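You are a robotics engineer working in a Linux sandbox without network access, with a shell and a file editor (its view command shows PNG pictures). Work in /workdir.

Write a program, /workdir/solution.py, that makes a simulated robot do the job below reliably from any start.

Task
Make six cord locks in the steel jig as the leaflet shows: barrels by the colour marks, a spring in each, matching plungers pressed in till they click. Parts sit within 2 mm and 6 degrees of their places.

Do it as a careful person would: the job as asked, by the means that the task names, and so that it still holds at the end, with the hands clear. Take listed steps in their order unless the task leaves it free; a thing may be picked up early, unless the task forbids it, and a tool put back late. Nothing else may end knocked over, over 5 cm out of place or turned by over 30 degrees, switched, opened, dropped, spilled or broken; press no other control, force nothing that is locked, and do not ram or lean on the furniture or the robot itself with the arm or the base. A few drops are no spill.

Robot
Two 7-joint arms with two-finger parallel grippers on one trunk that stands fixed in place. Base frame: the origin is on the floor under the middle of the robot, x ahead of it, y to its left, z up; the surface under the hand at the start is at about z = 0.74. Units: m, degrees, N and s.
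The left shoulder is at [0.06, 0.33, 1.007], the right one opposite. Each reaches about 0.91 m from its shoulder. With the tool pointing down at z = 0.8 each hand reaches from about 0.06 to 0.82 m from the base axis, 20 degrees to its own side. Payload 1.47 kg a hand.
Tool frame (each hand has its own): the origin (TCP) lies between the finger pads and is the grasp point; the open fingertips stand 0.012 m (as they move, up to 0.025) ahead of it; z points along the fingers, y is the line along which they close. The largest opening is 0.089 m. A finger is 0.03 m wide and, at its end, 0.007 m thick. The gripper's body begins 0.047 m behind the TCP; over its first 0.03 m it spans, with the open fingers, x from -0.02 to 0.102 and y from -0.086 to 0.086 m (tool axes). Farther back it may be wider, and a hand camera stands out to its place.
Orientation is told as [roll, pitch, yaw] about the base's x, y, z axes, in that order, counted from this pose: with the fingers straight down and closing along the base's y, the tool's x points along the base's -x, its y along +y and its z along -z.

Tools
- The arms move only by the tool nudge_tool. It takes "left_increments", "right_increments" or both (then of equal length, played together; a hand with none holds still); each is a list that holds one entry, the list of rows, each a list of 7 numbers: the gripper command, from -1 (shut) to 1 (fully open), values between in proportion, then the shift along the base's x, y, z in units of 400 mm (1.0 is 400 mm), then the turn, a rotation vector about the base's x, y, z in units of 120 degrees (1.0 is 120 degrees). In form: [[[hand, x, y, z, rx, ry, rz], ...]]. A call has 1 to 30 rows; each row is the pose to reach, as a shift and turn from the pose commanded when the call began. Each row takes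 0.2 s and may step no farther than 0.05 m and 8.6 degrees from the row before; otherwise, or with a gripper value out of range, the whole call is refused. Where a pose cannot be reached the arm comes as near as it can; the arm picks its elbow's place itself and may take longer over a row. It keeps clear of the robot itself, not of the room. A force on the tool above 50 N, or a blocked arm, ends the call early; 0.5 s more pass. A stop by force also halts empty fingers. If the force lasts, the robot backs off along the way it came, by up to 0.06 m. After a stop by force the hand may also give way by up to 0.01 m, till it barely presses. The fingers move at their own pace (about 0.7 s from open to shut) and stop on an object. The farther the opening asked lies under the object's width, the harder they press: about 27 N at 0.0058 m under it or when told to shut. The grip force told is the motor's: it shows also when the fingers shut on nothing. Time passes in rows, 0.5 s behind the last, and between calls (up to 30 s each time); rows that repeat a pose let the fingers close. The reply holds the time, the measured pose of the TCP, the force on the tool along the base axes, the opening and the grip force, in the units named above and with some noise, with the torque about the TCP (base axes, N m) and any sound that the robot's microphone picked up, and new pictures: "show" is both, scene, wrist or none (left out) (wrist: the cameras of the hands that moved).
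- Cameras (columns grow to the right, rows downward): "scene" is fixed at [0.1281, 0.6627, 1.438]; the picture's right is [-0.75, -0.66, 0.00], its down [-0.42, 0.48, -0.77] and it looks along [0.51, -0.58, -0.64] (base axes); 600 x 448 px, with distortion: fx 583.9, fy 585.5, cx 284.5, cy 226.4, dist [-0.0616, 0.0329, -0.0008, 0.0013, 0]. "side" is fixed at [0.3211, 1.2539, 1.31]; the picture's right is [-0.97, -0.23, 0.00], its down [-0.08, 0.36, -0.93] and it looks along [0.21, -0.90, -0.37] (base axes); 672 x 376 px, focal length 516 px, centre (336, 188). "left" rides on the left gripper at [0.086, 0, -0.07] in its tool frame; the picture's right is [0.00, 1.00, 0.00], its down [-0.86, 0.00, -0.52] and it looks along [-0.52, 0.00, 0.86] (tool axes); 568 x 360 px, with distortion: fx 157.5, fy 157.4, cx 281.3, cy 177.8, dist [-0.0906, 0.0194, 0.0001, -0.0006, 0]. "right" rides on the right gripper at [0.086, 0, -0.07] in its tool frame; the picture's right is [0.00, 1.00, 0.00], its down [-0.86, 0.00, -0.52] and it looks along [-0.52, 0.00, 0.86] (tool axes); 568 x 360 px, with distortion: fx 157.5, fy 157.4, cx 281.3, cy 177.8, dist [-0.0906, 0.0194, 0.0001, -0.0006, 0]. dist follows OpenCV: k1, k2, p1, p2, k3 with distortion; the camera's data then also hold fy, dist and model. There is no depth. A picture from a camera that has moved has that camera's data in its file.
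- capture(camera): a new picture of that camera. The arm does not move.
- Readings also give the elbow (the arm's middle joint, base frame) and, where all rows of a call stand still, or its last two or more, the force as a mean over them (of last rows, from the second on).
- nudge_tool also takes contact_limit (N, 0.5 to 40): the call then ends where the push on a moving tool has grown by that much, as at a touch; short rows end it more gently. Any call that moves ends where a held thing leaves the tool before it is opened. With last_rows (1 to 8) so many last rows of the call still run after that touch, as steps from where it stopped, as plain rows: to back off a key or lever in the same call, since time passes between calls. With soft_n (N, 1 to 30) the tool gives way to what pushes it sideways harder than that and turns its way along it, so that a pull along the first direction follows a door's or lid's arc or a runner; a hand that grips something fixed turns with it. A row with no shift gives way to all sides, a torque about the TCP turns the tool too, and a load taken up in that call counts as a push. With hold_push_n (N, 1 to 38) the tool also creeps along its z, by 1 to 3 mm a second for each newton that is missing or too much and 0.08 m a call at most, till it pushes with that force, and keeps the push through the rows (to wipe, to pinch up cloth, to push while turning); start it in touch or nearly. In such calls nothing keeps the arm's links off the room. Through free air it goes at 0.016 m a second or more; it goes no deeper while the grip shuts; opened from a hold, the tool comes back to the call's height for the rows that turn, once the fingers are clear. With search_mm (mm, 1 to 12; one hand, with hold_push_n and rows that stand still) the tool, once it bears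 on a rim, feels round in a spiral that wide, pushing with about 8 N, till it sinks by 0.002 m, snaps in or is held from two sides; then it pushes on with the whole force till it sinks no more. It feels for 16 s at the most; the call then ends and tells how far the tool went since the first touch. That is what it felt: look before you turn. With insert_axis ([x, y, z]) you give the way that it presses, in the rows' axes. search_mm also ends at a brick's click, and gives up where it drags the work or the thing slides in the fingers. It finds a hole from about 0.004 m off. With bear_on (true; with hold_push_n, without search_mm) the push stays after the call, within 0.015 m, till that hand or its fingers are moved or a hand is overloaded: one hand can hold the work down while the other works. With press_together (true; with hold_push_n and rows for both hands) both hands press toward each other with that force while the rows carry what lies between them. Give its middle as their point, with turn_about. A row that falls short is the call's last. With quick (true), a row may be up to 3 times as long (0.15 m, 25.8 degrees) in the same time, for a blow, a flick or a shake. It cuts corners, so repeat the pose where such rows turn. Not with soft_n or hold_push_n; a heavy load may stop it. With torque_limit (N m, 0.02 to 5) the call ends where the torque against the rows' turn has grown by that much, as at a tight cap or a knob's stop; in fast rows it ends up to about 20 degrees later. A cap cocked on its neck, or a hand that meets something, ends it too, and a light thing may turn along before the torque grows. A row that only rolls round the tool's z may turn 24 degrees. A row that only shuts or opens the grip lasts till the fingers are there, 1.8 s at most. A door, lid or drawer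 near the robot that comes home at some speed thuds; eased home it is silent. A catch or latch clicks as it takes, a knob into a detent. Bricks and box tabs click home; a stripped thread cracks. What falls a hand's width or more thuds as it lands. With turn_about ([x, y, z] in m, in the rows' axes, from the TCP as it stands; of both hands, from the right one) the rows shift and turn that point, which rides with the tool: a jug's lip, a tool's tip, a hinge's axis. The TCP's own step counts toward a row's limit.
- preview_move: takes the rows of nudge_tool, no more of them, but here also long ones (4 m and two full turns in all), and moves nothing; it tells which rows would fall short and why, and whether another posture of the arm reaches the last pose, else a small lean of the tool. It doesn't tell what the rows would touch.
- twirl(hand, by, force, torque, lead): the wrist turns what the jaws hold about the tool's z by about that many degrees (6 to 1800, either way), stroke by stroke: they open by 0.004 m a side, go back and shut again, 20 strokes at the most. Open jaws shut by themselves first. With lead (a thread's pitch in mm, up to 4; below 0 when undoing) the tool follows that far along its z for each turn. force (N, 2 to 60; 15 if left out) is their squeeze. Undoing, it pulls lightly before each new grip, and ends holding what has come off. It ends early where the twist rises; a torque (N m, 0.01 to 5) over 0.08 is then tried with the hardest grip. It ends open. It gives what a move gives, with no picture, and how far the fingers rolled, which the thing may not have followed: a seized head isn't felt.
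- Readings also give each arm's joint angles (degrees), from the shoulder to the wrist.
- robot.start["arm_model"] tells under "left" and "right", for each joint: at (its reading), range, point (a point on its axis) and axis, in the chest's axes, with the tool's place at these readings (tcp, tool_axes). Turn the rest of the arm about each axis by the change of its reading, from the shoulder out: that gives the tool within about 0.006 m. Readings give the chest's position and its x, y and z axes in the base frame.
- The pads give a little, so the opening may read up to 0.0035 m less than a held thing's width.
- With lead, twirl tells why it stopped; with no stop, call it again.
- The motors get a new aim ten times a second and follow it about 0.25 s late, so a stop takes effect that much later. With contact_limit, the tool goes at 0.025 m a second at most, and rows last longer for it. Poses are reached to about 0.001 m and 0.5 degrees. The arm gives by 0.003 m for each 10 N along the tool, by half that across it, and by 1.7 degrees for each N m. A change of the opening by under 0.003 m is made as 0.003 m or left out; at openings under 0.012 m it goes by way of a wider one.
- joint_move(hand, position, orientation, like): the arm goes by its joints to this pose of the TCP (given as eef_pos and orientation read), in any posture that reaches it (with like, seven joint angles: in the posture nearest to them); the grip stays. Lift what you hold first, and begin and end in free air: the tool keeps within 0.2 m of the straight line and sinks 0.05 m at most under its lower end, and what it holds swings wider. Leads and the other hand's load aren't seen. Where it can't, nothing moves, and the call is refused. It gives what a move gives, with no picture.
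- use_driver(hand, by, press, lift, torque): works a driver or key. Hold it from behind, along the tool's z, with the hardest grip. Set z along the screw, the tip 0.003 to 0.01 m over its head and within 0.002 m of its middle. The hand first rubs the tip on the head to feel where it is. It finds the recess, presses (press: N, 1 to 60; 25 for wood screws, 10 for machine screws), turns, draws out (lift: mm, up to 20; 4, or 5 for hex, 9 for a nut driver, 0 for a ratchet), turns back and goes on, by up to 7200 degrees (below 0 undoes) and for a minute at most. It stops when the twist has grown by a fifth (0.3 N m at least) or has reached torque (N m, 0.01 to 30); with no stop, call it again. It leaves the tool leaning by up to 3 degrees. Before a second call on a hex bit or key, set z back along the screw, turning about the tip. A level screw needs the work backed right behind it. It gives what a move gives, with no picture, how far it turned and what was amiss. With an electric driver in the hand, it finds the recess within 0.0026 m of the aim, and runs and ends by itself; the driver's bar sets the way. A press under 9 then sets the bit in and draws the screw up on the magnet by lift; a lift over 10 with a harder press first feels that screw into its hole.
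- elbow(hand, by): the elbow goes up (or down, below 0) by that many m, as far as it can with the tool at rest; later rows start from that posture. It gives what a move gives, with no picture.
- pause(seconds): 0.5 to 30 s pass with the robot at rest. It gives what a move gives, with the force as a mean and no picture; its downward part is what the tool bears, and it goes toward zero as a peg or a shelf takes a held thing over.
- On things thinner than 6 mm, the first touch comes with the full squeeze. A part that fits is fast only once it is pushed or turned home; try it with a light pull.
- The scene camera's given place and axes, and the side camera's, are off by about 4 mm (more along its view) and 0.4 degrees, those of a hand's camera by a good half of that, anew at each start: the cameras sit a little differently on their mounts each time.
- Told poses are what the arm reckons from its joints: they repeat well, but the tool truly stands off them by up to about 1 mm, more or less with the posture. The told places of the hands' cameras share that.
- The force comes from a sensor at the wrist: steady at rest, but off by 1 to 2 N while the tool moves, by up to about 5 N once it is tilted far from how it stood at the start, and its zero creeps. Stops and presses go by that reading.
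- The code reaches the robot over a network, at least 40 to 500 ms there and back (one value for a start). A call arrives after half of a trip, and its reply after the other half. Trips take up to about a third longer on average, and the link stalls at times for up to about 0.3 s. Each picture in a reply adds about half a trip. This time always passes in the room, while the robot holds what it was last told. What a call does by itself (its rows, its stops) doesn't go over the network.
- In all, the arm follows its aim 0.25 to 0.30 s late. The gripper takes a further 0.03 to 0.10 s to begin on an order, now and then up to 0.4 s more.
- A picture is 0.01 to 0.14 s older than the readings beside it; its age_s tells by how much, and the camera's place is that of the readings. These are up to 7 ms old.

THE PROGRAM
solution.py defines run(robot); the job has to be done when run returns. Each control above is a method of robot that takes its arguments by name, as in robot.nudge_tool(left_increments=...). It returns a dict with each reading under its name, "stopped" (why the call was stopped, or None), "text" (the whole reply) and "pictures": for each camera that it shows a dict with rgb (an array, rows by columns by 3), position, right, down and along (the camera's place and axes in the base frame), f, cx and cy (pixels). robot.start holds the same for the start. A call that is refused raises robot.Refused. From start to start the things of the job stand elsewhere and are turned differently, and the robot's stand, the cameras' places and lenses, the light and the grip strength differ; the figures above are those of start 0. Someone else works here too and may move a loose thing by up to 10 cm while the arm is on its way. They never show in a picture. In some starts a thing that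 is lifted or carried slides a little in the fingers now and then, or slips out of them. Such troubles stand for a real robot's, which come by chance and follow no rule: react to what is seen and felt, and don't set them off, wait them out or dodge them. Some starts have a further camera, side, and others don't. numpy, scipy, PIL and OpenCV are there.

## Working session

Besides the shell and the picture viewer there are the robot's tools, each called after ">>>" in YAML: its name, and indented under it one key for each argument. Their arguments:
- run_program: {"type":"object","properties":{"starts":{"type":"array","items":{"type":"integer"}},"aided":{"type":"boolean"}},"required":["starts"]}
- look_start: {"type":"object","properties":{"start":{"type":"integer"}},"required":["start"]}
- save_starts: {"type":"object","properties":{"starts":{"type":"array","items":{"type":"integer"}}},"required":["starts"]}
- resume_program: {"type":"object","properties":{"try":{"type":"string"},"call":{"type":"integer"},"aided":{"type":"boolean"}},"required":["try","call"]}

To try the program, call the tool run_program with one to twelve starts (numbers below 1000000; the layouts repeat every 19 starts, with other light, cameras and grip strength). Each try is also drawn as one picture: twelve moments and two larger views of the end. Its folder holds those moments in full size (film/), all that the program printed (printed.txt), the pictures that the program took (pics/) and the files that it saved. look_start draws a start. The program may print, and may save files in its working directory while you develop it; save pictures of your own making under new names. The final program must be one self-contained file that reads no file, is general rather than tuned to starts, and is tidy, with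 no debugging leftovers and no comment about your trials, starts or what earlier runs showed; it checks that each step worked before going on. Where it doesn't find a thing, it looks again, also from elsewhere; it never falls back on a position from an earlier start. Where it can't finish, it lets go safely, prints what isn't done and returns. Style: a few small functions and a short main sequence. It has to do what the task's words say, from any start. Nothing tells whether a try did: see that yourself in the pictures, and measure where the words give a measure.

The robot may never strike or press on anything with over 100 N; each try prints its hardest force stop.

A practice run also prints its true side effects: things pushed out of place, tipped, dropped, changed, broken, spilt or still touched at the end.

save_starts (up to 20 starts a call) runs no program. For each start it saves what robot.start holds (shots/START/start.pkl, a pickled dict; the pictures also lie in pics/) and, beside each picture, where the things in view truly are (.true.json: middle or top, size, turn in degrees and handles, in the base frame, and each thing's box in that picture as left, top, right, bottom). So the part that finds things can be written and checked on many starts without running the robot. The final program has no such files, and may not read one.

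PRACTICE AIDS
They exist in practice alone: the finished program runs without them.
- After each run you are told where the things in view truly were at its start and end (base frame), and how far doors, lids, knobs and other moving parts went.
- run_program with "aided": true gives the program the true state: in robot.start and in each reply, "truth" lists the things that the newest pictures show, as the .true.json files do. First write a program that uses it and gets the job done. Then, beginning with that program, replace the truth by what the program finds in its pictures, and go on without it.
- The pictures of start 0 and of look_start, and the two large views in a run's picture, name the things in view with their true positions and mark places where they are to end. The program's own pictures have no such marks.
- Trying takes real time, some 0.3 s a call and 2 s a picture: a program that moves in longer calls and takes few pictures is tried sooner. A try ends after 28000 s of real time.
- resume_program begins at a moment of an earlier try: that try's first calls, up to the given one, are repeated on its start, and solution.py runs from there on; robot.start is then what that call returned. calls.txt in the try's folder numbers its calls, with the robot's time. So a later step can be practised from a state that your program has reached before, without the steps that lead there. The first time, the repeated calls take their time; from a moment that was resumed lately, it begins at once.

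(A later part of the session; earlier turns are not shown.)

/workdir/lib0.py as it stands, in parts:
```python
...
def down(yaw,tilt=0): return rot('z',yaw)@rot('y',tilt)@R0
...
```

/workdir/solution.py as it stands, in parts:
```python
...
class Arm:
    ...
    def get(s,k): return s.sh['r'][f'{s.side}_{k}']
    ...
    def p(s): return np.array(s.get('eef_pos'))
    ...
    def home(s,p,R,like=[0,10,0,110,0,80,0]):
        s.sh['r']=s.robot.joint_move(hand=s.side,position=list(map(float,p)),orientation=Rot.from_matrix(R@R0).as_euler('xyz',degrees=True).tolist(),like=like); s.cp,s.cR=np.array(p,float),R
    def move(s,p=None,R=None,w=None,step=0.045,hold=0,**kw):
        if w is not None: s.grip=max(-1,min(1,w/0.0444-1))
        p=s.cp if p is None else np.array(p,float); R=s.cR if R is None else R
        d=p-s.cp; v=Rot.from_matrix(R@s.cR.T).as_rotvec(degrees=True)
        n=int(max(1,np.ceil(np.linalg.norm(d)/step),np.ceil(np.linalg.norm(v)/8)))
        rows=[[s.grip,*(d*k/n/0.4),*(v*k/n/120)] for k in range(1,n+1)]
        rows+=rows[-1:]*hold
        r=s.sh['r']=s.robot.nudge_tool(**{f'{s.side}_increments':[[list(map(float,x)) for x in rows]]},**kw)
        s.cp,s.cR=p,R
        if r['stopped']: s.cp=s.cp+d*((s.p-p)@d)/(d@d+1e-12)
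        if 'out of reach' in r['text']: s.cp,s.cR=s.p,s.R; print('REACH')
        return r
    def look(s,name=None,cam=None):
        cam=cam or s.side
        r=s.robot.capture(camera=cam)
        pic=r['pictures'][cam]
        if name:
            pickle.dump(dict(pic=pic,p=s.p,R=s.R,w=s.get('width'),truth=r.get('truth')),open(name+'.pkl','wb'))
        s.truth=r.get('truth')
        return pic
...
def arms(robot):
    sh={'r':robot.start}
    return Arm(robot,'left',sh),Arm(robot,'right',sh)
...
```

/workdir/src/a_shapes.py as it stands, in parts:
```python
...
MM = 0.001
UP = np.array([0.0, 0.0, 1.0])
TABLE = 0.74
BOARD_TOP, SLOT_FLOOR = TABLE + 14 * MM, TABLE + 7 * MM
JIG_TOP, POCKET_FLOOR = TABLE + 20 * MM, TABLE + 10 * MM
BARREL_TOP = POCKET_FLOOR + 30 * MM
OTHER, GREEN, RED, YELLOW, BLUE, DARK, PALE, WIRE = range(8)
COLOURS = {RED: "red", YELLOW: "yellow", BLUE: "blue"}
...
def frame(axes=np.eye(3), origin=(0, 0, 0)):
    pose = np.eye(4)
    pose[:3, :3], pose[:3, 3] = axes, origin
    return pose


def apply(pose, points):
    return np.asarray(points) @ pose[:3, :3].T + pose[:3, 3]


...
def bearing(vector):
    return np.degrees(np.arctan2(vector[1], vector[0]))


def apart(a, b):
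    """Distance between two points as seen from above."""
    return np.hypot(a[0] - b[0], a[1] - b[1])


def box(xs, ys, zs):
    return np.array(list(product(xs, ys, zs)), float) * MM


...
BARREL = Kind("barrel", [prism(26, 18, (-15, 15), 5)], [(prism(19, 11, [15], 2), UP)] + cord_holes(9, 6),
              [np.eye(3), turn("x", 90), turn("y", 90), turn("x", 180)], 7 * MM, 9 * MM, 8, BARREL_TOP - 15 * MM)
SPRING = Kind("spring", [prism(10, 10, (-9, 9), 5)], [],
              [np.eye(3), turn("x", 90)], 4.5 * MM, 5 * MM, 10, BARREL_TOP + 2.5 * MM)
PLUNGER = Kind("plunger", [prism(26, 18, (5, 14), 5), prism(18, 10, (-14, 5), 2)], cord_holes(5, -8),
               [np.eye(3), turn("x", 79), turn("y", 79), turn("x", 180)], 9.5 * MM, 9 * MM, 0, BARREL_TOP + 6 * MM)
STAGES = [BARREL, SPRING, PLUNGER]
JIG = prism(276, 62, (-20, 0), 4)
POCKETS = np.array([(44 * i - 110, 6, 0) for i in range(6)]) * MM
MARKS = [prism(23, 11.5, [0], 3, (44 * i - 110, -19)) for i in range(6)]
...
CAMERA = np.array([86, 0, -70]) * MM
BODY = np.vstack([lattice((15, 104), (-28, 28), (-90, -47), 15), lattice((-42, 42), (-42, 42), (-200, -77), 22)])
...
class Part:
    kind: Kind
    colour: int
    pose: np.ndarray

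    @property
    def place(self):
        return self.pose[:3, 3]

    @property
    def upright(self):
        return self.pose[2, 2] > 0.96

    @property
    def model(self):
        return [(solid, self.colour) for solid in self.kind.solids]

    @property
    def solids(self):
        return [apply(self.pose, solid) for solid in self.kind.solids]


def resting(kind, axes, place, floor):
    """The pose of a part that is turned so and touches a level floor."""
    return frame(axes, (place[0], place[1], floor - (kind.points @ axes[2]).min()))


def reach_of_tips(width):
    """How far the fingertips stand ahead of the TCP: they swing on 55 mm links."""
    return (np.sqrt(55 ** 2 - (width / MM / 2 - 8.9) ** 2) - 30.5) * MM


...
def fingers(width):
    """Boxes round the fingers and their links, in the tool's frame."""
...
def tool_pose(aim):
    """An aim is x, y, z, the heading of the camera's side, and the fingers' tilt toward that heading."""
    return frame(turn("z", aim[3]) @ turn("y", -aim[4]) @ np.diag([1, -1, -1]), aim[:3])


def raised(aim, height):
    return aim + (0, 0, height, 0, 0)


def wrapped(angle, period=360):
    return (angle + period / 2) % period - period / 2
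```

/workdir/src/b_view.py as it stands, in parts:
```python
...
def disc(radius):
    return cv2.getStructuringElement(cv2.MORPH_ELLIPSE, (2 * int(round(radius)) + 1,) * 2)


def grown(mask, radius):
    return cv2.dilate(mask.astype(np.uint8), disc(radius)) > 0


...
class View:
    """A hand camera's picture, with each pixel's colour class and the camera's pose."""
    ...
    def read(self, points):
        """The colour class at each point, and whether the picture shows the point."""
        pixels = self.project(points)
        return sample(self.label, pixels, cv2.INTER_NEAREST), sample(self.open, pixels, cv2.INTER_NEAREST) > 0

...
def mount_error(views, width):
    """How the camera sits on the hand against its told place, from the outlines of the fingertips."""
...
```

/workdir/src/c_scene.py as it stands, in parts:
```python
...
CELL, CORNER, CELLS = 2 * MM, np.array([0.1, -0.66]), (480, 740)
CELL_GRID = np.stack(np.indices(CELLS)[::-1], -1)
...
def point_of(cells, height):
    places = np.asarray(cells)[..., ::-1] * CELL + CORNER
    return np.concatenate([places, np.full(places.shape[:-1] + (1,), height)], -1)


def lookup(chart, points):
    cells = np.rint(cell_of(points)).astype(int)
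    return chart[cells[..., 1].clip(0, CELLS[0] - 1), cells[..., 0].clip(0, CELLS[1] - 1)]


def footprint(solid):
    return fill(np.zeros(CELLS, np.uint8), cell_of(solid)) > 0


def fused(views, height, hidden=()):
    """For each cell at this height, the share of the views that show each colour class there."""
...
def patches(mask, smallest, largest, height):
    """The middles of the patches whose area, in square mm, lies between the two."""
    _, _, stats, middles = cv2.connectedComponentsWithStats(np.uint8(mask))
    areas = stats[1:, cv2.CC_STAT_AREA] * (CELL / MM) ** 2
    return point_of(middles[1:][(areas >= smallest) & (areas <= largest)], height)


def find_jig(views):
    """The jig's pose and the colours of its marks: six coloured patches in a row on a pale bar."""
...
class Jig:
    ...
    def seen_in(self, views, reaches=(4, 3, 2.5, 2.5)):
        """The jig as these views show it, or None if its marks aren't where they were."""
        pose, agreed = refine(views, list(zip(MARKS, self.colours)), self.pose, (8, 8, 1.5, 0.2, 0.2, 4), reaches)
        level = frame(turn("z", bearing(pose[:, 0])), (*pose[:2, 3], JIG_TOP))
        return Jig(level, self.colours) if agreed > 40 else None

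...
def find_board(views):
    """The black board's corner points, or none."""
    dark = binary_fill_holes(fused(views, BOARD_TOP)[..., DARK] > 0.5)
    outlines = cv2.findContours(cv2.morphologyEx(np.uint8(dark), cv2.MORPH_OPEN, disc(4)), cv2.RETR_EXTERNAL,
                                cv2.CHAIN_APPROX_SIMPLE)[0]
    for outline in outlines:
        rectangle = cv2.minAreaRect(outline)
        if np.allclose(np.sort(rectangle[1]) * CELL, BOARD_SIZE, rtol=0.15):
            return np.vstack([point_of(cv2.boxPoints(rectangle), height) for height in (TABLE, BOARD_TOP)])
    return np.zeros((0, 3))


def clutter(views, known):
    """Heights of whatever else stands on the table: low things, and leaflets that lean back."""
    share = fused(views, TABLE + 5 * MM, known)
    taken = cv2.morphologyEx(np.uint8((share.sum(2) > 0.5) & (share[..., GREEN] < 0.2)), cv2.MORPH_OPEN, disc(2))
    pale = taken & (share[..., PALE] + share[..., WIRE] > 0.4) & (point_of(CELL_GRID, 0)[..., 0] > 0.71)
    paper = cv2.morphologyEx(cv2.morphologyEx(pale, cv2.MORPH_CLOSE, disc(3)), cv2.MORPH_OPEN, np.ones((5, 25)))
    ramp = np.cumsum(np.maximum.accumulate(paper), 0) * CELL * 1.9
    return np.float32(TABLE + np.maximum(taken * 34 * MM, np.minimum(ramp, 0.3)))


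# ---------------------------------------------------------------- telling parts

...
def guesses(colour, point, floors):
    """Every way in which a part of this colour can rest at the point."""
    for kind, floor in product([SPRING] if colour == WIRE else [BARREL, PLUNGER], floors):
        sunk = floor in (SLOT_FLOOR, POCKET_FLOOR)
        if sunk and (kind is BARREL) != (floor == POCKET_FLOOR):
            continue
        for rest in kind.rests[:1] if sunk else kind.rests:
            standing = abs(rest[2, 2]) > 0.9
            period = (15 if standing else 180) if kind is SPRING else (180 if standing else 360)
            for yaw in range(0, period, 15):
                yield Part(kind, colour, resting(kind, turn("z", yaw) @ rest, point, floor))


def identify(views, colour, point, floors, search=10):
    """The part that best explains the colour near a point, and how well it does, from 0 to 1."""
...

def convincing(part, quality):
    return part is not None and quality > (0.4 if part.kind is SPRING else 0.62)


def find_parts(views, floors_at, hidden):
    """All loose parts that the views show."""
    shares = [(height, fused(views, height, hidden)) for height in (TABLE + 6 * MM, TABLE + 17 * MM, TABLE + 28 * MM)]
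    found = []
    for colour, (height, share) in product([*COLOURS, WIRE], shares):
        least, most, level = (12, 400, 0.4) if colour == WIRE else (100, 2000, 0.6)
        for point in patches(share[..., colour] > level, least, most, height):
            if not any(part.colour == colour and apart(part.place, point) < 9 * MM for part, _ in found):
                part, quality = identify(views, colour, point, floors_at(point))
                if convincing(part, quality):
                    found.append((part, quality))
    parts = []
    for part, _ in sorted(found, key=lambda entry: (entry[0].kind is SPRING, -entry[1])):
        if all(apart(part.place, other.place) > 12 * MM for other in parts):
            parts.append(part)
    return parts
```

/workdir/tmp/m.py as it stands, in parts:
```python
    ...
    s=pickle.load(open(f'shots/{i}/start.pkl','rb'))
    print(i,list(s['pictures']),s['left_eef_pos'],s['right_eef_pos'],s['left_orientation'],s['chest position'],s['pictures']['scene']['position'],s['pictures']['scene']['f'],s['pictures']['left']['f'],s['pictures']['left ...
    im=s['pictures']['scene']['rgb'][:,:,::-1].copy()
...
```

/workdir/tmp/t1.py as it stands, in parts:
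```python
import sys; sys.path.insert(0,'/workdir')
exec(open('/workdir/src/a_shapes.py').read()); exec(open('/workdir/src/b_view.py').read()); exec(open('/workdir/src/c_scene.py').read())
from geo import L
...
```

```bash
cd /workdir; python3 - <<'E'
a=open('src/a_shapes.py').read()
a=a.replace('''    pose: np.ndarray

    @property
    def place''','''    pose: np.ndarray
    surface: float = TABLE   # the level below which it can't be seen

    @property
    def place''')
a=a.replace('''        return [apply(self.pose, solid) for solid in self.kind.solids]''','''        return [np.maximum(apply(self.pose, solid), (-9, -9, self.surface)) for solid in self.kind.solids]''')
open('src/a_shapes.py','w').write(a)
c=open('src/c_scene.py').read()
c=c.replace('''        sunk = floor in (SLOT_FLOOR, POCKET_FLOOR)
        if sunk and (kind is BARREL) != (floor == POCKET_FLOOR):
            continue
        for rest in kind.rests[:1] if sunk else kind.rests:''','''        surface = {SLOT_FLOOR: BOARD_TOP, POCKET_FLOOR: JIG_TOP}.get(floor, floor)
        if surface > floor and (kind is BARREL) != (floor == POCKET_FLOOR):
            continue
        for rest in kind.rests[:1] if surface > floor else kind.rests:''')
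c=c.replace("@ rest, point, floor))","@ rest, point, floor), surface)")
old=c[c.index("def clutter("):c.index("# ---------------------------------------------------------------- telling parts")]
new='''def opened(mask, shape):
    return cv2.morphologyEx(cv2.morphologyEx(np.uint8(mask), cv2.MORPH_CLOSE, disc(1)), cv2.MORPH_OPEN, shape)


def clutter(views, known):
    """Heights of whatever else stands on the table: low things, and leaflets that lean back."""
    share = fused(views, TABLE + 5 * MM, known)
    taken = opened((share.sum(2) > 0.5) & (share[..., GREEN] < 0.2), disc(2))
    pale = taken & (share[..., PALE] + share[..., WIRE] > 0.4) & (point_of(CELL_GRID, 0)[..., 0] > 0.71)
    ramp = np.cumsum(np.maximum.accumulate(opened(pale, np.ones((5, 25)))), 0) * CELL * 1.9
    return np.float32(TABLE + np.maximum(taken * 34 * MM, np.minimum(ramp, 0.3)))


'''
c=c.replace(old,new)
c=c.replace("cv2.morphologyEx(np.uint8(dark), cv2.MORPH_OPEN, disc(4)), cv2.RETR_EXTERNAL,\n                                cv2.CHAIN_APPROX_SIMPLE)[0]","opened(dark, disc(4)), cv2.RETR_EXTERNAL, cv2.CHAIN_APPROX_SIMPLE)[0]")
old=c[c.index("def convincing("):]
new='''def convincing(part, quality):
    return part is not None and quality > (0.42 if part.kind is SPRING else 0.72)


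def find_parts(views, floors_at, hidden, barred):
    """All loose parts that the views show, outside the barred cells."""
    shares = [(height, fused(views, height, hidden)) for height in (TABLE + 16 * MM, TABLE + 6 * MM, TABLE + 28 * MM)]
    found = []
    for colour, (height, share) in product([*COLOURS, WIRE], shares):
        least, most, level = (12, 400, 0.4) if colour == WIRE else (100, 2500, 0.6)
        for point in patches(share[..., colour] > level, least, most, height):
            if not lookup(barred, point) and all(apart(part.place, point) > 11 * MM for part, _ in found):
                part, quality = identify(views, colour, point, floors_at(point))
                if convincing(part, quality):
                    found.append((part, quality))
    parts = []
    for part, _ in sorted(found, key=lambda entry: (entry[0].kind is SPRING, -entry[1])):
        if all(apart(part.place, other.place) > 13 * MM for other in parts):
            parts.append(part)
    return parts
'''
c=c.replace(old,new)
open('src/c_scene.py','w').write(c)
E
cat > src/d_arm.py <<'E'


# ---------------------------------------------------------------- the arms

OPEN, CRUISE = 0.0888, 0.856


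class Trouble(Exception):
    """A step did not go as planned."""


class Arm:
    def __init__(self, robot, side):
        self.robot, self.side, self.sign = robot, side, 1 if side == "left" else -1
        self.shoulder = np.array([0.06, 0.33 * self.sign, 1.007])
        self.home = np.array([0.38, 0.47 * self.sign, 0.96, 0, 0])
        self.aim, self.opening, self.mount, self.load = self.home, OPEN, np.eye(4), None
        self.reply = robot.joint_move(hand=side, position=self.home[:3].tolist(), orientation=[0, 0, 180],
                                      like=[0, 10, 0, 110, 0, 80, 0])

    @property
    def tool(self):
        turned = Rotation.from_euler("xyz", self.reply[self.side + "_orientation"], degrees=True).as_matrix()
        return frame(turned @ np.diag([-1, 1, -1]), self.reply[self.side + "_eef_pos"])

    @property
    def width(self):
        return self.reply[self.side + "_width"]

    @property
    def held(self):
        """The part in the fingers, where it now is."""
        return replace(self.load, pose=self.tool @ self.load.pose)

    def unwound(self, aim):
        """The same aim, with its heading counted from the arm's outward direction."""
        outward = bearing(aim[:3] - self.shoulder)
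        return np.array([*aim[:3], outward + wrapped(aim[3] - outward), aim[4]])

    def strain(self, aim):
        """How awkward an aim is for the arm; infinite if it is beyond it."""
        along = tool_pose(aim)[:3, 2]
        wrist = aim[:3] - 0.2468 * along - self.shoulder
        stretch = np.hypot(wrist @ along, np.linalg.norm(np.cross(wrist, along)) - 0.076)
        twist, across = abs(wrapped(aim[3] - bearing(aim[:3] - self.shoulder))), -self.sign * aim[1]
        if not 0.2 < stretch < 0.636 or twist > 135 or across > 0.25 or not -31 <= aim[4] <= 61:
            return np.inf
        return abs(aim[4]) / 20 + (twist / 100) ** 2 + max(stretch - 0.6, 0) / 0.025 + max(across, 0) / 0.1

    def send(self, shifts, turns, **options):
        grip = np.full((len(shifts), 1), self.opening / OPEN * 2 - 1)
        rows = np.hstack([grip, shifts / 0.4, turns / 120]).tolist()
        self.reply = self.robot.nudge_tool(**{self.side + "_increments": [rows]}, **options)
        place = self.tool[:3, 3]
        self.aim = np.append(place + (self.aim[:3] + shifts[-1] - place).clip(-0.0006, 0.0006), self.aim[3:])

    def go(self, *aims):
        """Move through these aims in straight lines."""
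        steps = [self.aim]
        for aim in aims:
            way = aim - steps[-1]
            count = np.ceil(max(np.linalg.norm(way[:3]) / 0.04, abs(way[3:]).sum() / 7, 1e-3))
            steps += list(np.linspace(steps[-1], aim, int(count) + 1)[1:])
        for batch in np.array_split(steps[1:] + steps[-1:], len(steps) // 22 + 1):
            turns = Rotation.from_matrix([tool_pose(aim)[:3, :3] @ self.tool[:3, :3].T for aim in batch])
            self.send(batch[:, :3] - self.aim[:3], turns.as_rotvec(degrees=True))
            axis = self.tool[:3, 0]
            self.aim[3:] = batch[-1, 3] + wrapped(bearing(axis) - batch[-1, 3]), np.degrees(np.arcsin(axis[2]))
            if self.reply["stopped"]:
                raise Trouble("the move was stopped: " + self.reply["stopped"])
        if np.linalg.norm(self.aim[:3] - aims[-1][:3]) > 0.004:
            raise Trouble("the hand fell short of its aim")

    def rise(self, height):
        """Go straight up by so much, as the hand stands."""
        shifts = np.linspace(0, height, int(height / 0.02) + 2)[1:, None] * UP
        self.send(shifts, 0 * shifts)

    def lower(self, height, force, pace):
        """Go straight down to this height, or till the hand meets this force; how far above it the hand ends."""
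        depth = self.aim[2] - height
        shifts = np.linspace(0, -depth, int(np.clip(depth / pace + 2, 2, 30)))[1:, None] * UP
        self.send(shifts, 0 * shifts, contact_limit=force)
        return self.aim[2] - height

    def grip(self, opening):
        self.opening = opening
        self.send(np.zeros((3, 3)), np.zeros((3, 3)))

    def look(self):
        picture = self.robot.capture(camera=self.side)["pictures"][self.side]
        return View(picture, self.tool, self.width, self.mount)
E
cat > src/e_plan.py <<'E'


# ---------------------------------------------------------------- choosing grips

PLAY = 9 * MM
TILTS = (0, 10, 20, 30, 40, 50, 60, -10, -20, -30)


class Relief:
    """The heights of the things on the table, to keep a hand off them."""

    def __init__(self, heights, solids):
        for solid in solids:
            heights = np.where(footprint(solid), np.maximum(heights, np.float32(solid[:, 2].max())), heights)
        self.tight, self.roomy = cv2.dilate(heights, disc(1)), cv2.dilate(heights, disc(3))

    def crowding(self, aim, opening):
        """Nothing where the hand has room, something where it has little, infinite where it would touch."""
        points = apply(tool_pose(aim), np.vstack(fingers(round(opening, 3)) + [BODY]))
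        if (lookup(self.tight, points) > points[:, 2]).any():
            return np.inf
        return 2.0 * (lookup(self.roomy, points) > points[:, 2]).any()


def headings(part):
    """The headings at which level jaws lie flat against the part."""
    if part.kind is SPRING and part.upright:
        return list(range(0, 360, 15))
    axes = part.pose[:3, :2 if part.kind is SPRING else 3].T
    return [bearing(axis) + side for axis in axes if abs(axis[2]) < 0.3 for side in (90, -90)]


def pinch(part, heading, tilt):
    """The aim at which the pads hold the part where it is to be pinched, and its width between them."""
    points, axes = apply(part.pose, part.kind.points), tool_pose((0, 0, 0, heading, tilt))[:3, :3]
    across, spot = points @ axes[:, 1], apply(part.pose, UP * part.kind.grip)
    spot += axes[:, 1] * ((across.max() + across.min()) / 2 - spot @ axes[:, 1])
    depth = min(spot[2] - points[:, 2].min() - 1.5 * MM, part.kind.depth)
    inset = depth / (abs(axes[2, 0]) + abs(axes[2, 2]))
    on_pad = (np.sign(tilt) * (inset - 15 * MM), 0, reach_of_tips(np.ptp(across)) - inset)
    return np.array([*(spot - axes @ on_pad), heading, tilt]), np.ptp(across)


def aim_for(load, middle, heading, tilt):
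    """The aim that brings the middle of a held part to this point."""
    return np.array([*(middle - tool_pose((0, 0, 0, heading, tilt))[:3, :3] @ load.place), heading, tilt])


def in_hand(part, aim):
    return replace(part, pose=np.linalg.inv(tool_pose(aim)) @ part.pose, surface=-np.inf)


@dataclass(eq=False)
class Way:
    """A way to stand over something with a hand."""
    cost: float
    arm: Arm
    aim: np.ndarray


def cheapest(ways):
    return min((way for way in ways if way and way.cost < np.inf), key=lambda way: way.cost, default=None)


class Planner:
    """Weighs the ways to take one part and to put it somewhere; doubt blurs the costs, to vary a second try."""

    def __init__(self, relief, doubt):
        self.relief, self.doubt = relief, doubt

    def way(self, arm, aim, width, extra=0):
        cost = arm.strain(aim) + extra + self.doubt * np.random.rand()
        if cost < np.inf:
            cost += self.relief.crowding(aim, width + PLAY)
        return Way(cost, arm, arm.unwound(aim))

    def grips(self, arms, part):
        """The ways to take the part, cheapest first, each with the part as it would sit in the hand, and its width."""
        found = []
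        for heading, tilt in product(headings(part), TILTS):
            aim, width = pinch(part, heading, tilt)
            found += [(self.way(arm, aim, width), in_hand(part, aim), width) for arm in arms]
        return sorted((entry for entry in found if entry[0].cost < np.inf), key=lambda entry: entry[0].cost)

    def into(self, arm, load, width, tilt, jig, pocket):
        """The best way to bring an upright part to its place in the jig."""
        middle = np.append(jig.pocket(pocket)[:2], load.kind.seat)
        if load.kind is SPRING:
            turns = [(angle, abs(np.sin(np.radians(angle)))) for angle in range(0, 360, 30)]
        else:
            turns = [(angle + 90 * (width > 22 * MM), 0) for angle in (0, 180)]
        return cheapest(self.way(arm, aim_for(load, middle, bearing(jig.pose[:, 0]) + angle, tilt), width, extra)
                        for angle, extra in turns)

    def onto(self, arm, load, width, tilt, spots):
        """The best way to set a part down on one of these spots: upright, or else a step nearer to that."""
        up = tool_pose((0, 0, 0, 0, tilt))[:3, :3] @ load.pose[:3, 2]
        lean, slack = np.degrees(np.arctan2(up[0], up[2])), load.kind.lean
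        if up[2] < -0.7:
            swings = [(80, 5), (-80, 5)]
        elif abs(up[1]) > 0.7:
            swings = [(0, 12)]
        else:
            swings = [(lean, 0), (lean - np.sign(lean) * slack, 1.5)] + [(0, 12)] * int(abs(lean) > 60)
        ways = []
        for (swing, extra), heading, spot in product(swings, range(0, 360, 45), spots):
            axes = tool_pose((0, 0, 0, heading, tilt + swing))[:3, :3]
            pose = resting(load.kind, axes @ load.pose[:3, :3], spot, TABLE)
            aim = aim_for(load, pose[:3, 3], heading, tilt + swing)
            drop = max(TABLE + 1.5 * MM - aim[2] - (fingers(round(width, 3))[0] @ axes[2]).min(), 0)
            if drop < (5 * MM if extra < 5 else 15 * MM):
                ways.append(self.way(arm, raised(aim, drop), width, extra + drop / 0.003 + 2 * pose[0, 2]))
        return cheapest(ways)
E
cat > src/f_job.py <<'E'


# ---------------------------------------------------------------- the workplace

class Bench:
    """The two arms, and what is known of the things on the table."""

    def __init__(self, robot):
        self.arms = [Arm(robot, "right"), Arm(robot, "left")]
        self.jig, self.board, self.parts, self.heights = None, [], [], np.full(CELLS, TABLE, np.float32)
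        self.progress = [0] * len(POCKETS)   # how many of the stages each pocket is through
        self.troubles = 0

    def fitted(self, kind, pocket):
        """A part as it sits in this pocket."""
        middle = {BARREL: BARREL.seat, SPRING: BARREL_TOP - 19 * MM, PLUNGER: PLUNGER.seat - MM}[kind]
        pose = frame(self.jig.pose[:3, :3], np.append(self.jig.pocket(pocket)[:2], middle))
        return Part(kind, self.colour_for(kind, pocket), pose, JIG_TOP)

    def colour_for(self, kind, pocket):
        return WIRE if kind is SPRING else self.jig.colours[pocket]

    def locks(self):
        return [solid for pocket, count in enumerate(self.progress) for kind in STAGES[:count]
                for solid in self.fitted(kind, pocket).solids]

    def fixtures(self):
        return [apply(self.jig.pose, JIG)] + self.board + self.locks() if self.jig else []

    def relief(self, without=None):
        return Relief(self.heights, self.fixtures() + [s for part in self.parts if part is not without for s in part.solids])

    def floors_at(self, point):
        """The levels on which a part can rest at this point."""
        if any(lookup(~grown(~footprint(board), 3), point) for board in self.board):
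            return SLOT_FLOOR, BOARD_TOP
        return (JIG_TOP, POCKET_FLOOR) if lookup(footprint(apply(self.jig.pose, JIG)), point) else (TABLE,)

    def spots(self):
        """A few clear places that both arms reach."""
        room = cv2.distanceTransform(np.uint8(self.relief().tight < TABLE + MM), cv2.DIST_L2, 3) * CELL
        places = box(range(360, 561, 20), range(-160, 261, 20), [0])
        chosen = []
        for place in sorted(places, key=lambda p: 0.2 * apart(p, (0.45, 0.03)) - min(lookup(room, p), 0.09)):
            if lookup(room, place) > 0.03 and all(apart(place, other) > 0.07 for other in chosen):
                chosen.append(place)
        return chosen[:3]

    def travel(self, arm, aim):
        """Bring a hand over an aim and down to it, with the other hand out of the way."""
        for other in self.arms:
            if other is not arm and apart(other.aim, other.home) > 0.01:
                self.travel(other, other.home)
        relief = self.relief()
        route = [raised(end, max(CRUISE - end[2], 0)) for end in (arm.aim, aim)]
        if any(relief.crowding(step, arm.opening) for step in np.linspace(*route, 12)[1:-1]):
            route[1:1] = [np.array([min(end[0], 0.58), *end[1:]]) for end in route]
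        arm.go(*route, aim)

    def photograph(self, arm):
        """Four pictures over this arm's half of the table; after trouble from somewhat other places."""
        views, arm.opening = [], OPEN
        aside = np.random.uniform(-0.04, 0.04, 2) * (self.troubles > 0)
        near, far = (0.21, 0.47) if arm.sign > 0 else (-0.03, -0.27)
        for x, y, tilt in ((0.4, far, 10), (0.64, far, 30), (0.64, near, 30), (0.4, near, 10)):
            self.travel(arm, np.array([x - abs(aside[0]), y + aside[1], 0.87, 0, tilt]))
            views.append(arm.look())
        error = mount_error(views, arm.width)
        arm.mount = arm.mount @ error
        for view in views:
            view.pose = view.pose @ error
        return views

    def survey(self):
        """Find the jig, the board, the loose parts and all that is in the way."""
        views = self.photograph(self.arms[0]) + self.photograph(self.arms[1])
        jig = find_jig(views)
        if jig is None:
            raise Trouble("the jig isn't to be seen")
        self.jig, self.board = jig, find_board(views)
        barred = grown(opened(clutter(views, self.fixtures()) > TABLE + MM, disc(8)), 3)
        hidden = self.locks() + [apply(jig.pose, mark) for mark in MARKS]
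        self.parts = find_parts(views, self.floors_at, hidden, barred)
        self.heights = clutter(views, self.fixtures() + [solid for part in self.parts for solid in part.solids])


# ---------------------------------------------------------------- the steps

def lookout(arm, aim, point, relief):
    """An aim turned like this one from which the camera looks straight down on the point, or as nearly as it can."""
    over = np.append(point[:2] - (tool_pose(aim)[:3, :3] @ CAMERA)[:2], aim[2:])
    height = CRUISE - (0 if arm.load else 0.014)
    for share in (1, 0.7, 0.4, 0):
        trial = np.array([*(aim + share * (over - aim))[:2], height, *aim[3:]])
        if arm.strain(trial) < np.inf and relief.crowding(trial, arm.opening) < np.inf:
            break
    return trial


def choose(bench, kind):
    """The next part to take, the way to take it, and its pocket; None for a pocket means a clear spot."""
    pockets = [i for i, count in enumerate(bench.progress) if count == STAGES.index(kind)]
    wanted = [part for part in bench.parts if part.kind is kind
              and part.colour in [bench.colour_for(kind, pocket) for pocket in pockets]]
    wanted.sort(key=lambda part: (not part.upright, apart(part.place, bench.jig.pose[:, 3])))
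    doubt = min(bench.troubles, 4) * 0.5
    for part, pocket in product(wanted, pockets):
        free = all(apart(other.place, bench.jig.pocket(pocket)) > 0.024 for other in bench.parts if other is not part)
        if part.upright and part.colour == bench.colour_for(kind, pocket) and free:
            planner = Planner(bench.relief(part), doubt)
            way = best_grip(planner.grips(bench.arms, part), lambda *held: planner.into(*held, bench.jig, pocket))
            if way:
                return part, way, pocket
    near = [part.place for part in wanted] + [bench.jig.pocket(pocket) for pocket in pockets]
    blocking = [part for part in bench.parts if part not in wanted and any(apart(part.place, p) < 0.04 for p in near)]
    spots = bench.spots()
    for part in wanted + blocking:
        planner = Planner(bench.relief(part), doubt)
        way = best_grip(planner.grips(bench.arms, part), lambda *held: planner.onto(*held, spots))
        if way:
            return part, way, None
    raise Trouble(f"no {kind.name} is in sight that a hand can take")


def best_grip(grips, put):
    """The grip that costs least together with the way to put the part down."""
    best = None
    for way, load, width in grips:
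        if best and way.cost > best.cost:
            break
        then = put(way.arm, load, width, way.aim[4])
        if then:
            best = cheapest([best, replace(way, cost=way.cost + then.cost)])
    return best


def take(bench, part, way):
    """Look at the part from close by and lift it; False if it turns out to need another grip."""
    arm, (heading, tilt) = way.arm, way.aim[3:]
    arm.opening = pinch(part, heading, tilt)[1] + PLAY
    bench.travel(arm, lookout(arm, way.aim, part.place, bench.relief()))
    views = [arm.look()]
    bench.travel(arm, raised(way.aim, 0.03))
    views.append(arm.look())
    seen, quality = identify(views, part.colour, part.place, bench.floors_at(part.place))
    bench.parts.remove(part)
    if not convincing(seen, quality):
        raise Trouble(f"the {part.kind.name} is no longer where it was")
    bench.parts.append(seen)
    turned = min((wrapped(other - heading) for other in headings(seen)), key=abs)
    if seen.kind is not part.kind or seen.pose[:3, 2] @ part.pose[:3, 2] < 0.9 or abs(turned) > 20:
        return False
    aim, width = pinch(seen, heading + turned, tilt)
    arm.go(np.array([*aim[:2], arm.aim[2], *aim[3:]]))
    if arm.lower(aim[2], 4, 0.005) > 3 * MM:
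        raise Trouble(f"the fingers met something on the way down to the {part.kind.name}")
    arm.grip(0)
    if not width - 4.5 * MM < arm.width < width + 1.5 * MM:
        arm.grip(width + PLAY)
        raise Trouble(f"the fingers shut to {arm.width / MM:.1f} mm on the {part.kind.name}")
    load = in_hand(seen, aim)
    load.pose[:3, 3] = apply(np.linalg.inv(arm.tool), seen.place) * (1, 0, 1) + load.place * (0, 1, 0)
    arm.load = load
    bench.parts.remove(seen)
    arm.rise(0.03)
    return True


def check_grip(arm):
    if arm.width < 5 * MM:
        name, arm.load = arm.load.kind.name, None
        raise Trouble(f"the {name} has slipped out of the fingers")


def let_go(arm):
    arm.grip(arm.width + PLAY)
    arm.load = None
    arm.rise(0.03)


def set_down(bench, arm):
    """Put the held part on a clear spot, upright if that can be done."""
    check_grip(arm)
    way = Planner(bench.relief(), 0).onto(arm, arm.load, arm.width, arm.aim[4], bench.spots())
    if way is None:
        raise Trouble("there is no clear spot to set the part down")
    bench.travel(arm, raised(way.aim, 0.03))
    check_grip(arm)
    arm.lower(way.aim[2] - 1 * MM, 3, 0.003)
    part = replace(arm.held, surface=TABLE)
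    let_go(arm)
    bench.parts.append(part)


def insert(bench, arm, pocket):
    """Bring the held part to its place in the jig and let it go there."""
    check_grip(arm)
    kind, tilt, relief = arm.load.kind, arm.aim[4], bench.relief()
    way = Planner(relief, 0).into(arm, arm.load, arm.width, tilt, bench.jig, pocket)
    if way is None:
        raise Trouble("the pocket can't be reached with this grip")
    bench.travel(arm, lookout(arm, way.aim, bench.jig.pocket(pocket), relief))
    check_grip(arm)
    jig = bench.jig.seen_in([arm.look()])
    if jig is None:
        raise Trouble("the jig is no longer where it was")
    heading = way.aim[3] + wrapped(bearing(jig.pose[:, 0]) - bearing(bench.jig.pose[:, 0]))
    bench.jig = jig
    aim = aim_for(arm.load, np.append(jig.pocket(pocket)[:2], kind.seat), heading, tilt)
    bench.travel(arm, raised(aim, 0.02))
    check_grip(arm)
    beyond = 0 if kind is SPRING else 3 * MM
    short = arm.lower(aim[2] - beyond, 4, 0.002) - beyond
    if short > 3.5 * MM:
        raise Trouble(f"the {kind.name} stops {short / MM:.1f} mm short of its seat")
    let_go(arm)
    if kind is PLUNGER:
        press(bench, arm, pocket)
    bench.travel(arm, lookout(arm, aim, jig.pocket(pocket), relief))
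    if not in_place(bench, arm.look(), kind, pocket):
        raise Trouble(f"the {kind.name} isn't to be seen in pocket {pocket + 1}")
    bench.progress[pocket] += 1


def press(bench, arm, pocket):
    """Press the plunger in with the shut fingertips till it clicks."""
    top = np.append(bench.jig.pocket(pocket)[:2], PLUNGER.seat + 14 * MM)
    edge = np.array([-15 * MM * np.sign(round(arm.aim[4] / 10)), 0, reach_of_tips(0)])
    aim = np.append(top - tool_pose(arm.aim)[:3, :3] @ edge, arm.aim[3:])
    arm.grip(0)
    for force in (22, 30, 38):
        arm.go(raised(aim, 0.006))
        arm.lower(aim[2] - force * 0.8 * MM - 0.004, force, 0.002)
        clicked = "snap" in arm.reply["text"]
        arm.rise(0.04)
        if clicked:
            return
    raise Trouble(f"the plunger in pocket {pocket + 1} doesn't click")


def in_place(bench, view, kind, pocket):
    return True


def recover(bench):
    """Get the hands empty and clear, and look the table over afresh."""
    for arm in bench.arms:
        arm.rise(max(CRUISE - arm.aim[2], 0))
        if arm.load:
            set_down(bench, arm)
    bench.survey()


def complete(bench, kind):
    """Put a part of this kind into every pocket; whether that was done."""
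    unsure = bench.jig is None
    for _ in range(60):
        try:
            if unsure:
                recover(bench)
                unsure = False
            if min(bench.progress) > STAGES.index(kind):
                return True
            part, way, pocket = choose(bench, kind)
            if take(bench, part, way):
                set_down(bench, way.arm) if pocket is None else insert(bench, way.arm, pocket)
        except Trouble as trouble:
            print("Trouble:", trouble)
            bench.troubles, unsure = bench.troubles + 1, True
            if bench.troubles > 12:
                break
    return False


def run(robot):
    bench = Bench(robot)
    for kind in STAGES:
        if not complete(bench, kind):
            print(f"Not done: the {kind.name}s")
            break
    for arm in bench.arms:
        bench.travel(arm, arm.home)
E
python3 - <<'E'
c=open('/workdir/src/c_scene.py').read()
c=c.replace('''"""The black board's corner points, or none."""''','''"""The black board as a list of one solid, or of none."""''')
c=c.replace("return np.vstack([point_of(cv2.boxPoints(rectangle), height) for height in (TABLE, BOARD_TOP)])\n    return np.zeros((0, 3))","return [np.vstack([point_of(cv2.boxPoints(rectangle), height) for height in (TABLE, BOARD_TOP)])]\n    return []")
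open('/workdir/src/c_scene.py','w').write(c)
E
cat > src/z_debug.py <<'E'


# ======== development logging (not part of the final program)
import pickle as _pk, time as _tm, traceback as _tb
_LOG = open("log.txt", "w")
_S = dict(n=0, truth=None, t0=_tm.time(), view=0)
def _log(*a):
    print(f"[{_S['n']}]", *a, file=_LOG, flush=True)
def _mm(p): return np.round(np.asarray(p)[:3] * 1000, 1).tolist()
def _aim(a): return _mm(a) + np.round(a[3:]).tolist()
def _part(p): return "None" if p is None else f"{p.kind.name}{p.colour}@{_mm(p.place)} up={np.round(p.pose[:3,2],2).tolist()} yaw={bearing(p.pose[:,0]):.0f}"
def _true(p, kind=None):
    T = [t for t in _S["truth"] or [] if (kind or "l") in t["name"] and "jig" not in t["name"]]
    if not T: return ""
    t = min(T, key=lambda t: np.linalg.norm(np.array(t["centre"]) - p))
    return f"TRUE {t['name'][:4]}{t['name'][-7:]} d={_mm(np.array(t['centre']) - p)} yaw={t['yaw']} tilt={t['tilt']}"
class _Robot:
    def __init__(s, r): s.r, s.Refused, s.start = r, r.Refused, r.start
    def __getattr__(s, name):
        def f(**k):
            _S["n"] += 1
            r = getattr(s.r, name)(**k)
            if r.get("truth"): _S["truth"] = r["truth"]
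            extra = [l[:150] for l in r["text"].split("\n") if not l.startswith(("left_", "right_", "chest", "time_s", "truth", "picture")) and l.strip()
                     and "changed by as much" not in l]
            if extra and name != "capture": _log("   reply:", extra)
            return r
        return f
_look = Arm.look
def _l(self):
    r = self.robot.capture(camera=self.side); pic = r["pictures"][self.side]
    meta = dict(pic={k: v for k, v in pic.items() if k != "rgb"}, tool=self.tool, w=self.width, mount=self.mount, side=self.side, truth=r.get("truth"),
                load=None if not self.load else (self.load.kind.name, self.load.colour, self.load.pose), png=cv2.imencode(".png", pic["rgb"])[1])
    _pk.dump(meta, open(f"v{_S['n']:04d}.pkl", "wb"))
    if self.load and r.get("truth"): _log("   in hand", _true(self.held.place, self.load.kind.name), "w", round(self.width * 1000, 1))
    return View(pic, self.tool, self.width, self.mount)
Arm.look = _l
def _wrap(owner, name, after):
    old = getattr(owner, name) if owner else globals()[name]
    def new(*a, **k):
        r = old(*a, **k); after(r, *a, **k); return r
    setattr(owner, name, new) if owner else globals().__setitem__(name, new)
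def _survey(r, b):
    _log("survey jig", _mm(b.jig.pose[:, 3]), round(bearing(b.jig.pose[:, 0]), 1), b.jig.colours, "board", len(b.board), "progress", b.progress,
         {k.name: sum(p.kind is k for p in b.parts) for k in STAGES}, "mounts", [_mm(a.mount[:, 3]) for a in b.arms])
    _log("   ", "; ".join(f"{p.kind.name[0]}{p.colour}{'' if p.upright else 'L'}({p.place[0]*1000:.0f},{p.place[1]*1000:.0f})" for p in b.parts))
    cv2.imwrite(f"h{_S['n']:04d}.png", np.uint8(np.sqrt((b.relief().tight - TABLE).clip(0) / 0.3) * 255)[::-1, ::-1])
_wrap(Bench, "survey", _survey)
_wrap(None, "choose", lambda r, b, k: _log("CHOOSE", _part(r[0]), r[1].arm.side, _aim(r[1].aim), f"cost {r[1].cost:.1f} pocket", r[2]))
_wrap(None, "identify", lambda r, views, *a, **k: len(views) <= 3 and _log("   seen", _part(r[0]), f"q={r[1]:.2f}", _true(r[0].place, r[0].kind.name) if r[0] else ""))
_wrap(Arm, "lower", lambda r, a, h, f, p: _log(f"   lower f={f} short={r*1000:.1f}", _aim(a.aim), "F", a.reply[a.side + "_force"], "stop" if a.reply["stopped"] else "", "w", round(a.width * 1000, 1)))
_wrap(None, "in_place", lambda r, b, v, k, i: _log("   in_place", r, k.name, i, _true(b.fitted(k, i).place, k.name)))
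_print = print
def print(*a, **k):
    if "file" not in k: _log(*a); a = (f"[{_S['n']}]",) + tuple(str(x)[:110] for x in a)
    _print(*a, **k)
_run = run
def run(robot):
    try: _run(_Robot(robot))
    except Exception: _log(_tb.format_exc()); raise
    print("calls", _S["n"], "real s", round(_tm.time() - _S["t0"]))
E
cat > build.sh <<'E'
#!/bin/bash
cd /workdir
if [ "$1" = final ]; then cat src/[a-y]_*.py > solution.py; else cat src/[a-z]_*.py > solution.py; fi
python3 -m py_compile solution.py && wc -l solution.py
E
chmod +x build.sh; ./build.sh
```

```text
1103 solution.py
```

>>> run_program:
  starts: [18]
  aided: true

```text
start 18: the program ran to its end; ended at 1268 s after 693 calls; force stops 0; side effects: none; picture: runs/007_start18/film.png
truly, at the start (base frame, m): steel lock jig middle [0.602, 0.312, 0.75], turned 163.0 degrees; red flat barrel middle [0.583, 0.443, 0.755], turned 14.0 degrees; large lock spring middle [0.554, 0.152, 0.756], turned -91.0 degrees; blue flat barrel middle [0.722, 0.482, 0.755], turned -117.0 degrees; large lock spring middle [0.554, 0.121, 0.756], turned -41.0 degrees; yellow flat barrel middle [0.545, 0.528, 0.755], turned -81.0 degrees; large lock spring middle [0.553, 0.09, 0.756], turned 9.0 degrees; blue flat barrel middle [0.676, 0.473, 0.755], turned -159.0 degrees; large lock spring middle [0.552, 0.059, 0.756], turned 59.0 degrees; yellow flat barrel middle [0.628, 0.632, 0.755], turned -30.0 degrees; large lock spring middle [0.552, 0.028, 0.756], turned 109.0 degrees; red flat barrel middle [0.503, 0.466, 0.755], turned 63.0 degrees; large lock spring middle [0.409, -0.045, 0.749], turned -10.0 degrees; red flat plunger middle [0.834, 0.043, 0.748], turned -63.0 degrees; blue flat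 plunger middle [0.608, 0.131, 0.761], turned -91.0 degrees; yellow flat plunger middle [0.804, -0.081, 0.748], turned -121.0 degrees
truly, at the end (base frame, m): steel lock jig middle [0.602, 0.312, 0.75], turned 163.0 degrees; red flat barrel middle [0.706, 0.275, 0.765], turned -17.0 degrees; blue flat barrel middle [0.58, 0.313, 0.765], turned 163.0 degrees; yellow flat barrel middle [0.538, 0.326, 0.765], turned 163.0 degrees; blue flat barrel middle [0.664, 0.287, 0.765], turned 163.0 degrees; large lock spring middle [0.579, 0.313, 0.761], turned 37.0 degrees; yellow flat barrel middle [0.621, 0.301, 0.765], turned -17.0 degrees; large lock spring middle [0.537, 0.326, 0.761], turned 180.0 degrees; red flat barrel middle [0.495, 0.338, 0.765], turned -17.0 degrees; red flat plunger middle [0.495, 0.338, 0.785], turned -17.0 degrees; blue flat plunger middle [0.664, 0.287, 0.785], turned -17.0 degrees; yellow flat plunger middle [0.804, -0.081, 0.748], turned -121.0 degrees; blue flat plunger middle [0.617, -0.06, 0.748], turned 60.0 degrees; yellow flat plunger middle [0.621, 0.301, 0.785], turned -17.0 degrees; red flat plunger middle [0.706, 0.275, 0.785], turned -17.0 degrees; orange back stop middle [0.545, -0.395, 0.746], turned -10.0 degrees
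[97] Trouble: the barrel stops 6.1 mm short of its seat
[133] Trouble: the barrel stops 6.6 mm short of its seat
[169] Trouble: the barrel stops 6.5 mm short of its seat
[205] Trouble: the barrel stops 6.7 mm short of its seat
[241] Trouble: the barrel stops 6.5 mm short of its seat
[523] Trouble: the plunger is no longer where it was
[547] Trouble: the plunger is no longer where it was
[571] Trouble: the plunger is no longer where it was
[595] Trouble: the plunger is no longer where it was
[619] Trouble: the plunger is no longer where it was
[643] Trouble: the plunger is no longer where it was
[667] Trouble: the plunger is no longer where it was
[691] Trouble: the plunger is no longer where it was
[691] Not done: the plungers
[693] calls 693 real s 1143
```

```bash
cd /workdir; cut -c1-230 runs/007_start18/log.txt | awk 'NR<=26'; echo ...; grep -n "" runs/007_start18/log.txt | grep -v "in hand" | cut -c1-200 | awk '/\[4[3-9][0-9]\]|\[5[0-4][0-9]\]/' | head -50
```

```text
[3]    reply: ["right joints allow a turn about the tool's z of: [260.0, -210.0]"]
[4]    reply: ["left joints allow a turn about the tool's z of: [210.0, -260.0]"]
[5]    reply: ["right joints allow a turn about the tool's z of: [210.0, -230.0]"]
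[7]    reply: ["right joints allow a turn about the tool's z of: [220.0, -230.0]"]
[9]    reply: ["right joints allow a turn about the tool's z of: [180.0, -250.0]"]
[11]    reply: ["right joints allow a turn about the tool's z of: [120.0, -220.0]"]
[13]    reply: ["right joints allow a turn about the tool's z of: [260.0, -210.0]"]
[14]    reply: ["left joints allow a turn about the tool's z of: [200.0, -240.0]"]
[16]    reply: ["left joints allow a turn about the tool's z of: [200.0, -240.0]"]
[18]    reply: ["left joints allow a turn about the tool's z of: [230.0, -210.0]"]
[20]    reply: ["left joints allow a turn about the tool's z of: [240.0, -150.0]"]
[21] survey jig [601.8, 311.6, 760.0] 163.3 [2, 4, 3, 4, 3, 2] board 1 progress [0, 0, 0, 0, 0, 0] {'barrel': 6, 'spring': 8, 'plunger': 6} mounts [[0.3, -0.7, 0.9], [0.6, -0.0, -1.2]]
[21]     b3(629,630); b2(502,465); p3L(804,-81); b4(721,481); p2L(713,161); p3(607,70); p4(607,130); b3(545,528); b4(676,471); p4L(617,-61); b2(583,442); p2L(833,43); s7(552,120); s7(552,59); s7(553,90); s7(554,151); s7(552,28); s
[21] CHOOSE barrel2@[583.5, 442.1, 754.8] up=[0.0, 0.0, 1.0] yaw=14 left [587.6, 443.1, 779.5, 14.0, 10.0] cost 1.0 pocket 0
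[22]    reply: ["left joints allow a turn about the tool's z of: [170.0, -220.0]"]
[24]    reply: ["left joints allow a turn about the tool's z of: [220.0, -210.0]"]
[25]    seen barrel2@[583.2, 442.0, 754.8] up=[0.0, 0.0, 1.0] yaw=15 q=0.88 TRUE red  barrel d=[-0.2, 1.0, 0.2] yaw=14.0 tilt=0
[26]    reply: ["left joints allow a turn about the tool's z of: [220.0, -210.0]"]
[27]    reply: ["left joints allow a turn about the tool's z of: [220.0, -210.0]"]
[27]    lower f=4 short=0.0 [587.2, 443.1, 779.5, 15.0, 10.0] F [0.0, -0.6, -0.1]  w 26.8
[28]    reply: ["left joints allow a turn about the tool's z of: [220.0, -210.0]"]
[29]    reply: ["left joints allow a turn about the tool's z of: [220.0, -210.0]"]
[30]    reply: ["left joints allow a turn about the tool's z of: [160.0, -230.0]"]
[31]    in hand TRUE red  barrel d=[-0.1, 0.4, 0.6] yaw=-16.0 tilt=0 w 18.0
[32]    reply: ["left joints allow a turn about the tool's z of: [190.0, -220.0]"]
[33]    reply: ["left joints allow a turn about the tool's z of: [190.0, -220.0]"]
...
441:[430]    reply: ["left joints allow a turn about the tool's z of: [200.0, -150.0]"]
442:[431]    reply: ["left joints allow a turn about the tool's z of: [200.0, -150.0]"]
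443:[432]    reply: ["left joints allow a turn about the tool's z of: [200.0, -150.0]"]
444:[433]    reply: ["left joints allow a turn about the tool's z of: [200.0, -150.0]"]
445:[434]    reply: ["left joints allow a turn about the tool's z of: [200.0, -150.0]", 'heard: snap']
446:[434]    lower f=22 short=20.4 [621.5, 300.8, 822.6, -16.0, -0.0] F [0.6, -0.6, 1.1] stop w 0.0
447:[435]    reply: ["left joints allow a turn about the tool's z of: [200.0, -150.0]"]
448:[436]    reply: ["left joints allow a turn about the tool's z of: [200.0, -140.0]"]
449:[437]    in_place True plunger 2 TRUE blueplunger d=[42.7, -13.8, 0.0] yaw=-17.0 tilt=0
450:[437] CHOOSE plunger2@[713.4, 161.2, 747.8] up=[0.18, -0.97, 0.19] yaw=10 left [715.4, 161.2, 769.2, 10.0, 20.0] cost 12.5 pocket None
451:[438]    reply: ["left joints allow a turn about the tool's z of: [250.0, -100.0]"]
452:[440]    reply: ["left joints allow a turn about the tool's z of: [240.0, -120.0]"]
453:[441]    seen plunger2@[712.7, 161.2, 747.9] up=[0.18, -0.97, 0.19] yaw=10 q=0.89 TRUE blueplunger d=[-48.7, 125.8, 37.1] yaw=-17.0 tilt=0
454:[442]    reply: ["left joints allow a turn about the tool's z of: [240.0, -110.0]"]
455:[443]    reply: ["left joints allow a turn about the tool's z of: [240.0, -110.0]"]
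456:[443]    lower f=4 short=0.0 [714.7, 161.2, 769.3, 10.0, 20.0] F [0.2, -0.6, -0.8]  w 38.9
457:[444]    reply: ["left joints allow a turn about the tool's z of: [240.0, -110.0]"]
458:[445]    reply: ["left joints allow a turn about the tool's z of: [240.0, -110.0]"]
459:[446]    reply: ["left joints allow a turn about the tool's z of: [160.0, -180.0]"]
460:[447]    reply: ["left joints allow a turn about the tool's z of: [160.0, -180.0]"]
461:[447]    lower f=3 short=0.3 [419.3, 18.7, 769.7, -90.0, 20.0] F [-0.1, -0.8, -0.8] stop w 28.8
462:[448]    reply: ["left joints allow a turn about the tool's z of: [160.0, -180.0]"]
463:[449]    reply: ["left joints allow a turn about the tool's z of: [160.0, -180.0]"]
464:[449] CHOOSE plunger2@[419.6, 20.0, 747.8] up=[-0.98, -0.0, 0.19] yaw=-90 right [402.0, 19.9, 768.5, 0.0, 50.0] cost 4.9 pocket None
465:[450]    reply: ["left joints allow a turn about the tool's z of: [220.0, -190.0]"]
466:[451]    reply: ["right joints allow a turn about the tool's z of: [80.0, -300.0]"]
467:[453]    reply: ["right joints allow a turn about the tool's z of: [80.0, -310.0]"]
468:[454]    seen plunger2@[421.1, 20.0, 747.8] up=[-0.98, 0.02, 0.19] yaw=-91 q=0.88 TRUE blueplunger d=[242.9, 267.0, 37.2] yaw=-17.0 tilt=0
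469:[455]    reply: ["right joints allow a turn about the tool's z of: [80.0, -310.0]"]
470:[456]    reply: ["right joints allow a turn about the tool's z of: [70.0, -310.0]"]
471:[456]    lower f=4 short=0.0 [403.5, 20.3, 768.5, -1.0, 50.0] F [0.6, 0.5, -0.1]  w 34.7
472:[457]    reply: ["right joints allow a turn about the tool's z of: [70.0, -310.0]"]
473:[458]    reply: ["right joints allow a turn about the tool's z of: [80.0, -310.0]"]
474:[459]    reply: ["right joints allow a turn about the tool's z of: [140.0, -240.0]"]
475:[460]    reply: ["right joints allow a turn about the tool's z of: [150.0, -210.0]"]
476:[461]    reply: ["right joints allow a turn about the tool's z of: [150.0, -200.0]"]
477:[461]    lower f=3 short=0.0 [452.4, -47.6, 774.0, 45.0, -29.0] F [0.3, 0.5, 0.7] stop w 25.9
478:[462]    reply: ["right joints allow a turn about the tool's z of: [150.0, -200.0]"]
479:[463]    reply: ["right joints allow a turn about the tool's z of: [150.0, -210.0]"]
480:[463] CHOOSE plunger2@[440.0, -59.8, 753.1] up=[0.0, -0.0, 1.0] yaw=-45 left [443.0, -62.8, 780.3, -45.0, 10.0] cost 3.9 pocket 0
481:[464]    reply: ["right joints allow a turn about the tool's z of: [190.0, -220.0]"]
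482:[465]    reply: ["left joints allow a turn about the tool's z of: [220.0, -160.0]"]
483:[467]    reply: ["left joints allow a turn about the tool's z of: [220.0, -130.0]"]
484:[468]    seen plunger2@[439.8, -58.9, 753.9] up=[0.0, 0.0, 1.0] yaw=134 q=0.89 TRUE yellplunger d=[364.2, -22.1, -5.9] yaw=-121.0 tilt=79
485:[469]    reply: ["left joints allow a turn about the tool's z of: [220.0, -130.0]"]
486:[470]    reply: ["left joints allow a turn about the tool's z of: [220.0, -130.0]"]
487:[470]    lower f=4 short=0.0 [442.7, -61.9, 781.2, -46.0, 10.0] F [0.2, -0.7, -1.0]  w 27.5
488:[471]    reply: ["left joints allow a turn about the tool's z of: [220.0, -130.0]"]
489:[472]    reply: ["left joints allow a turn about the tool's z of: [220.0, -130.0]"]
490:[473]    reply: ["left joints allow a turn about the tool's z of: [200.0, -150.0]"]
```

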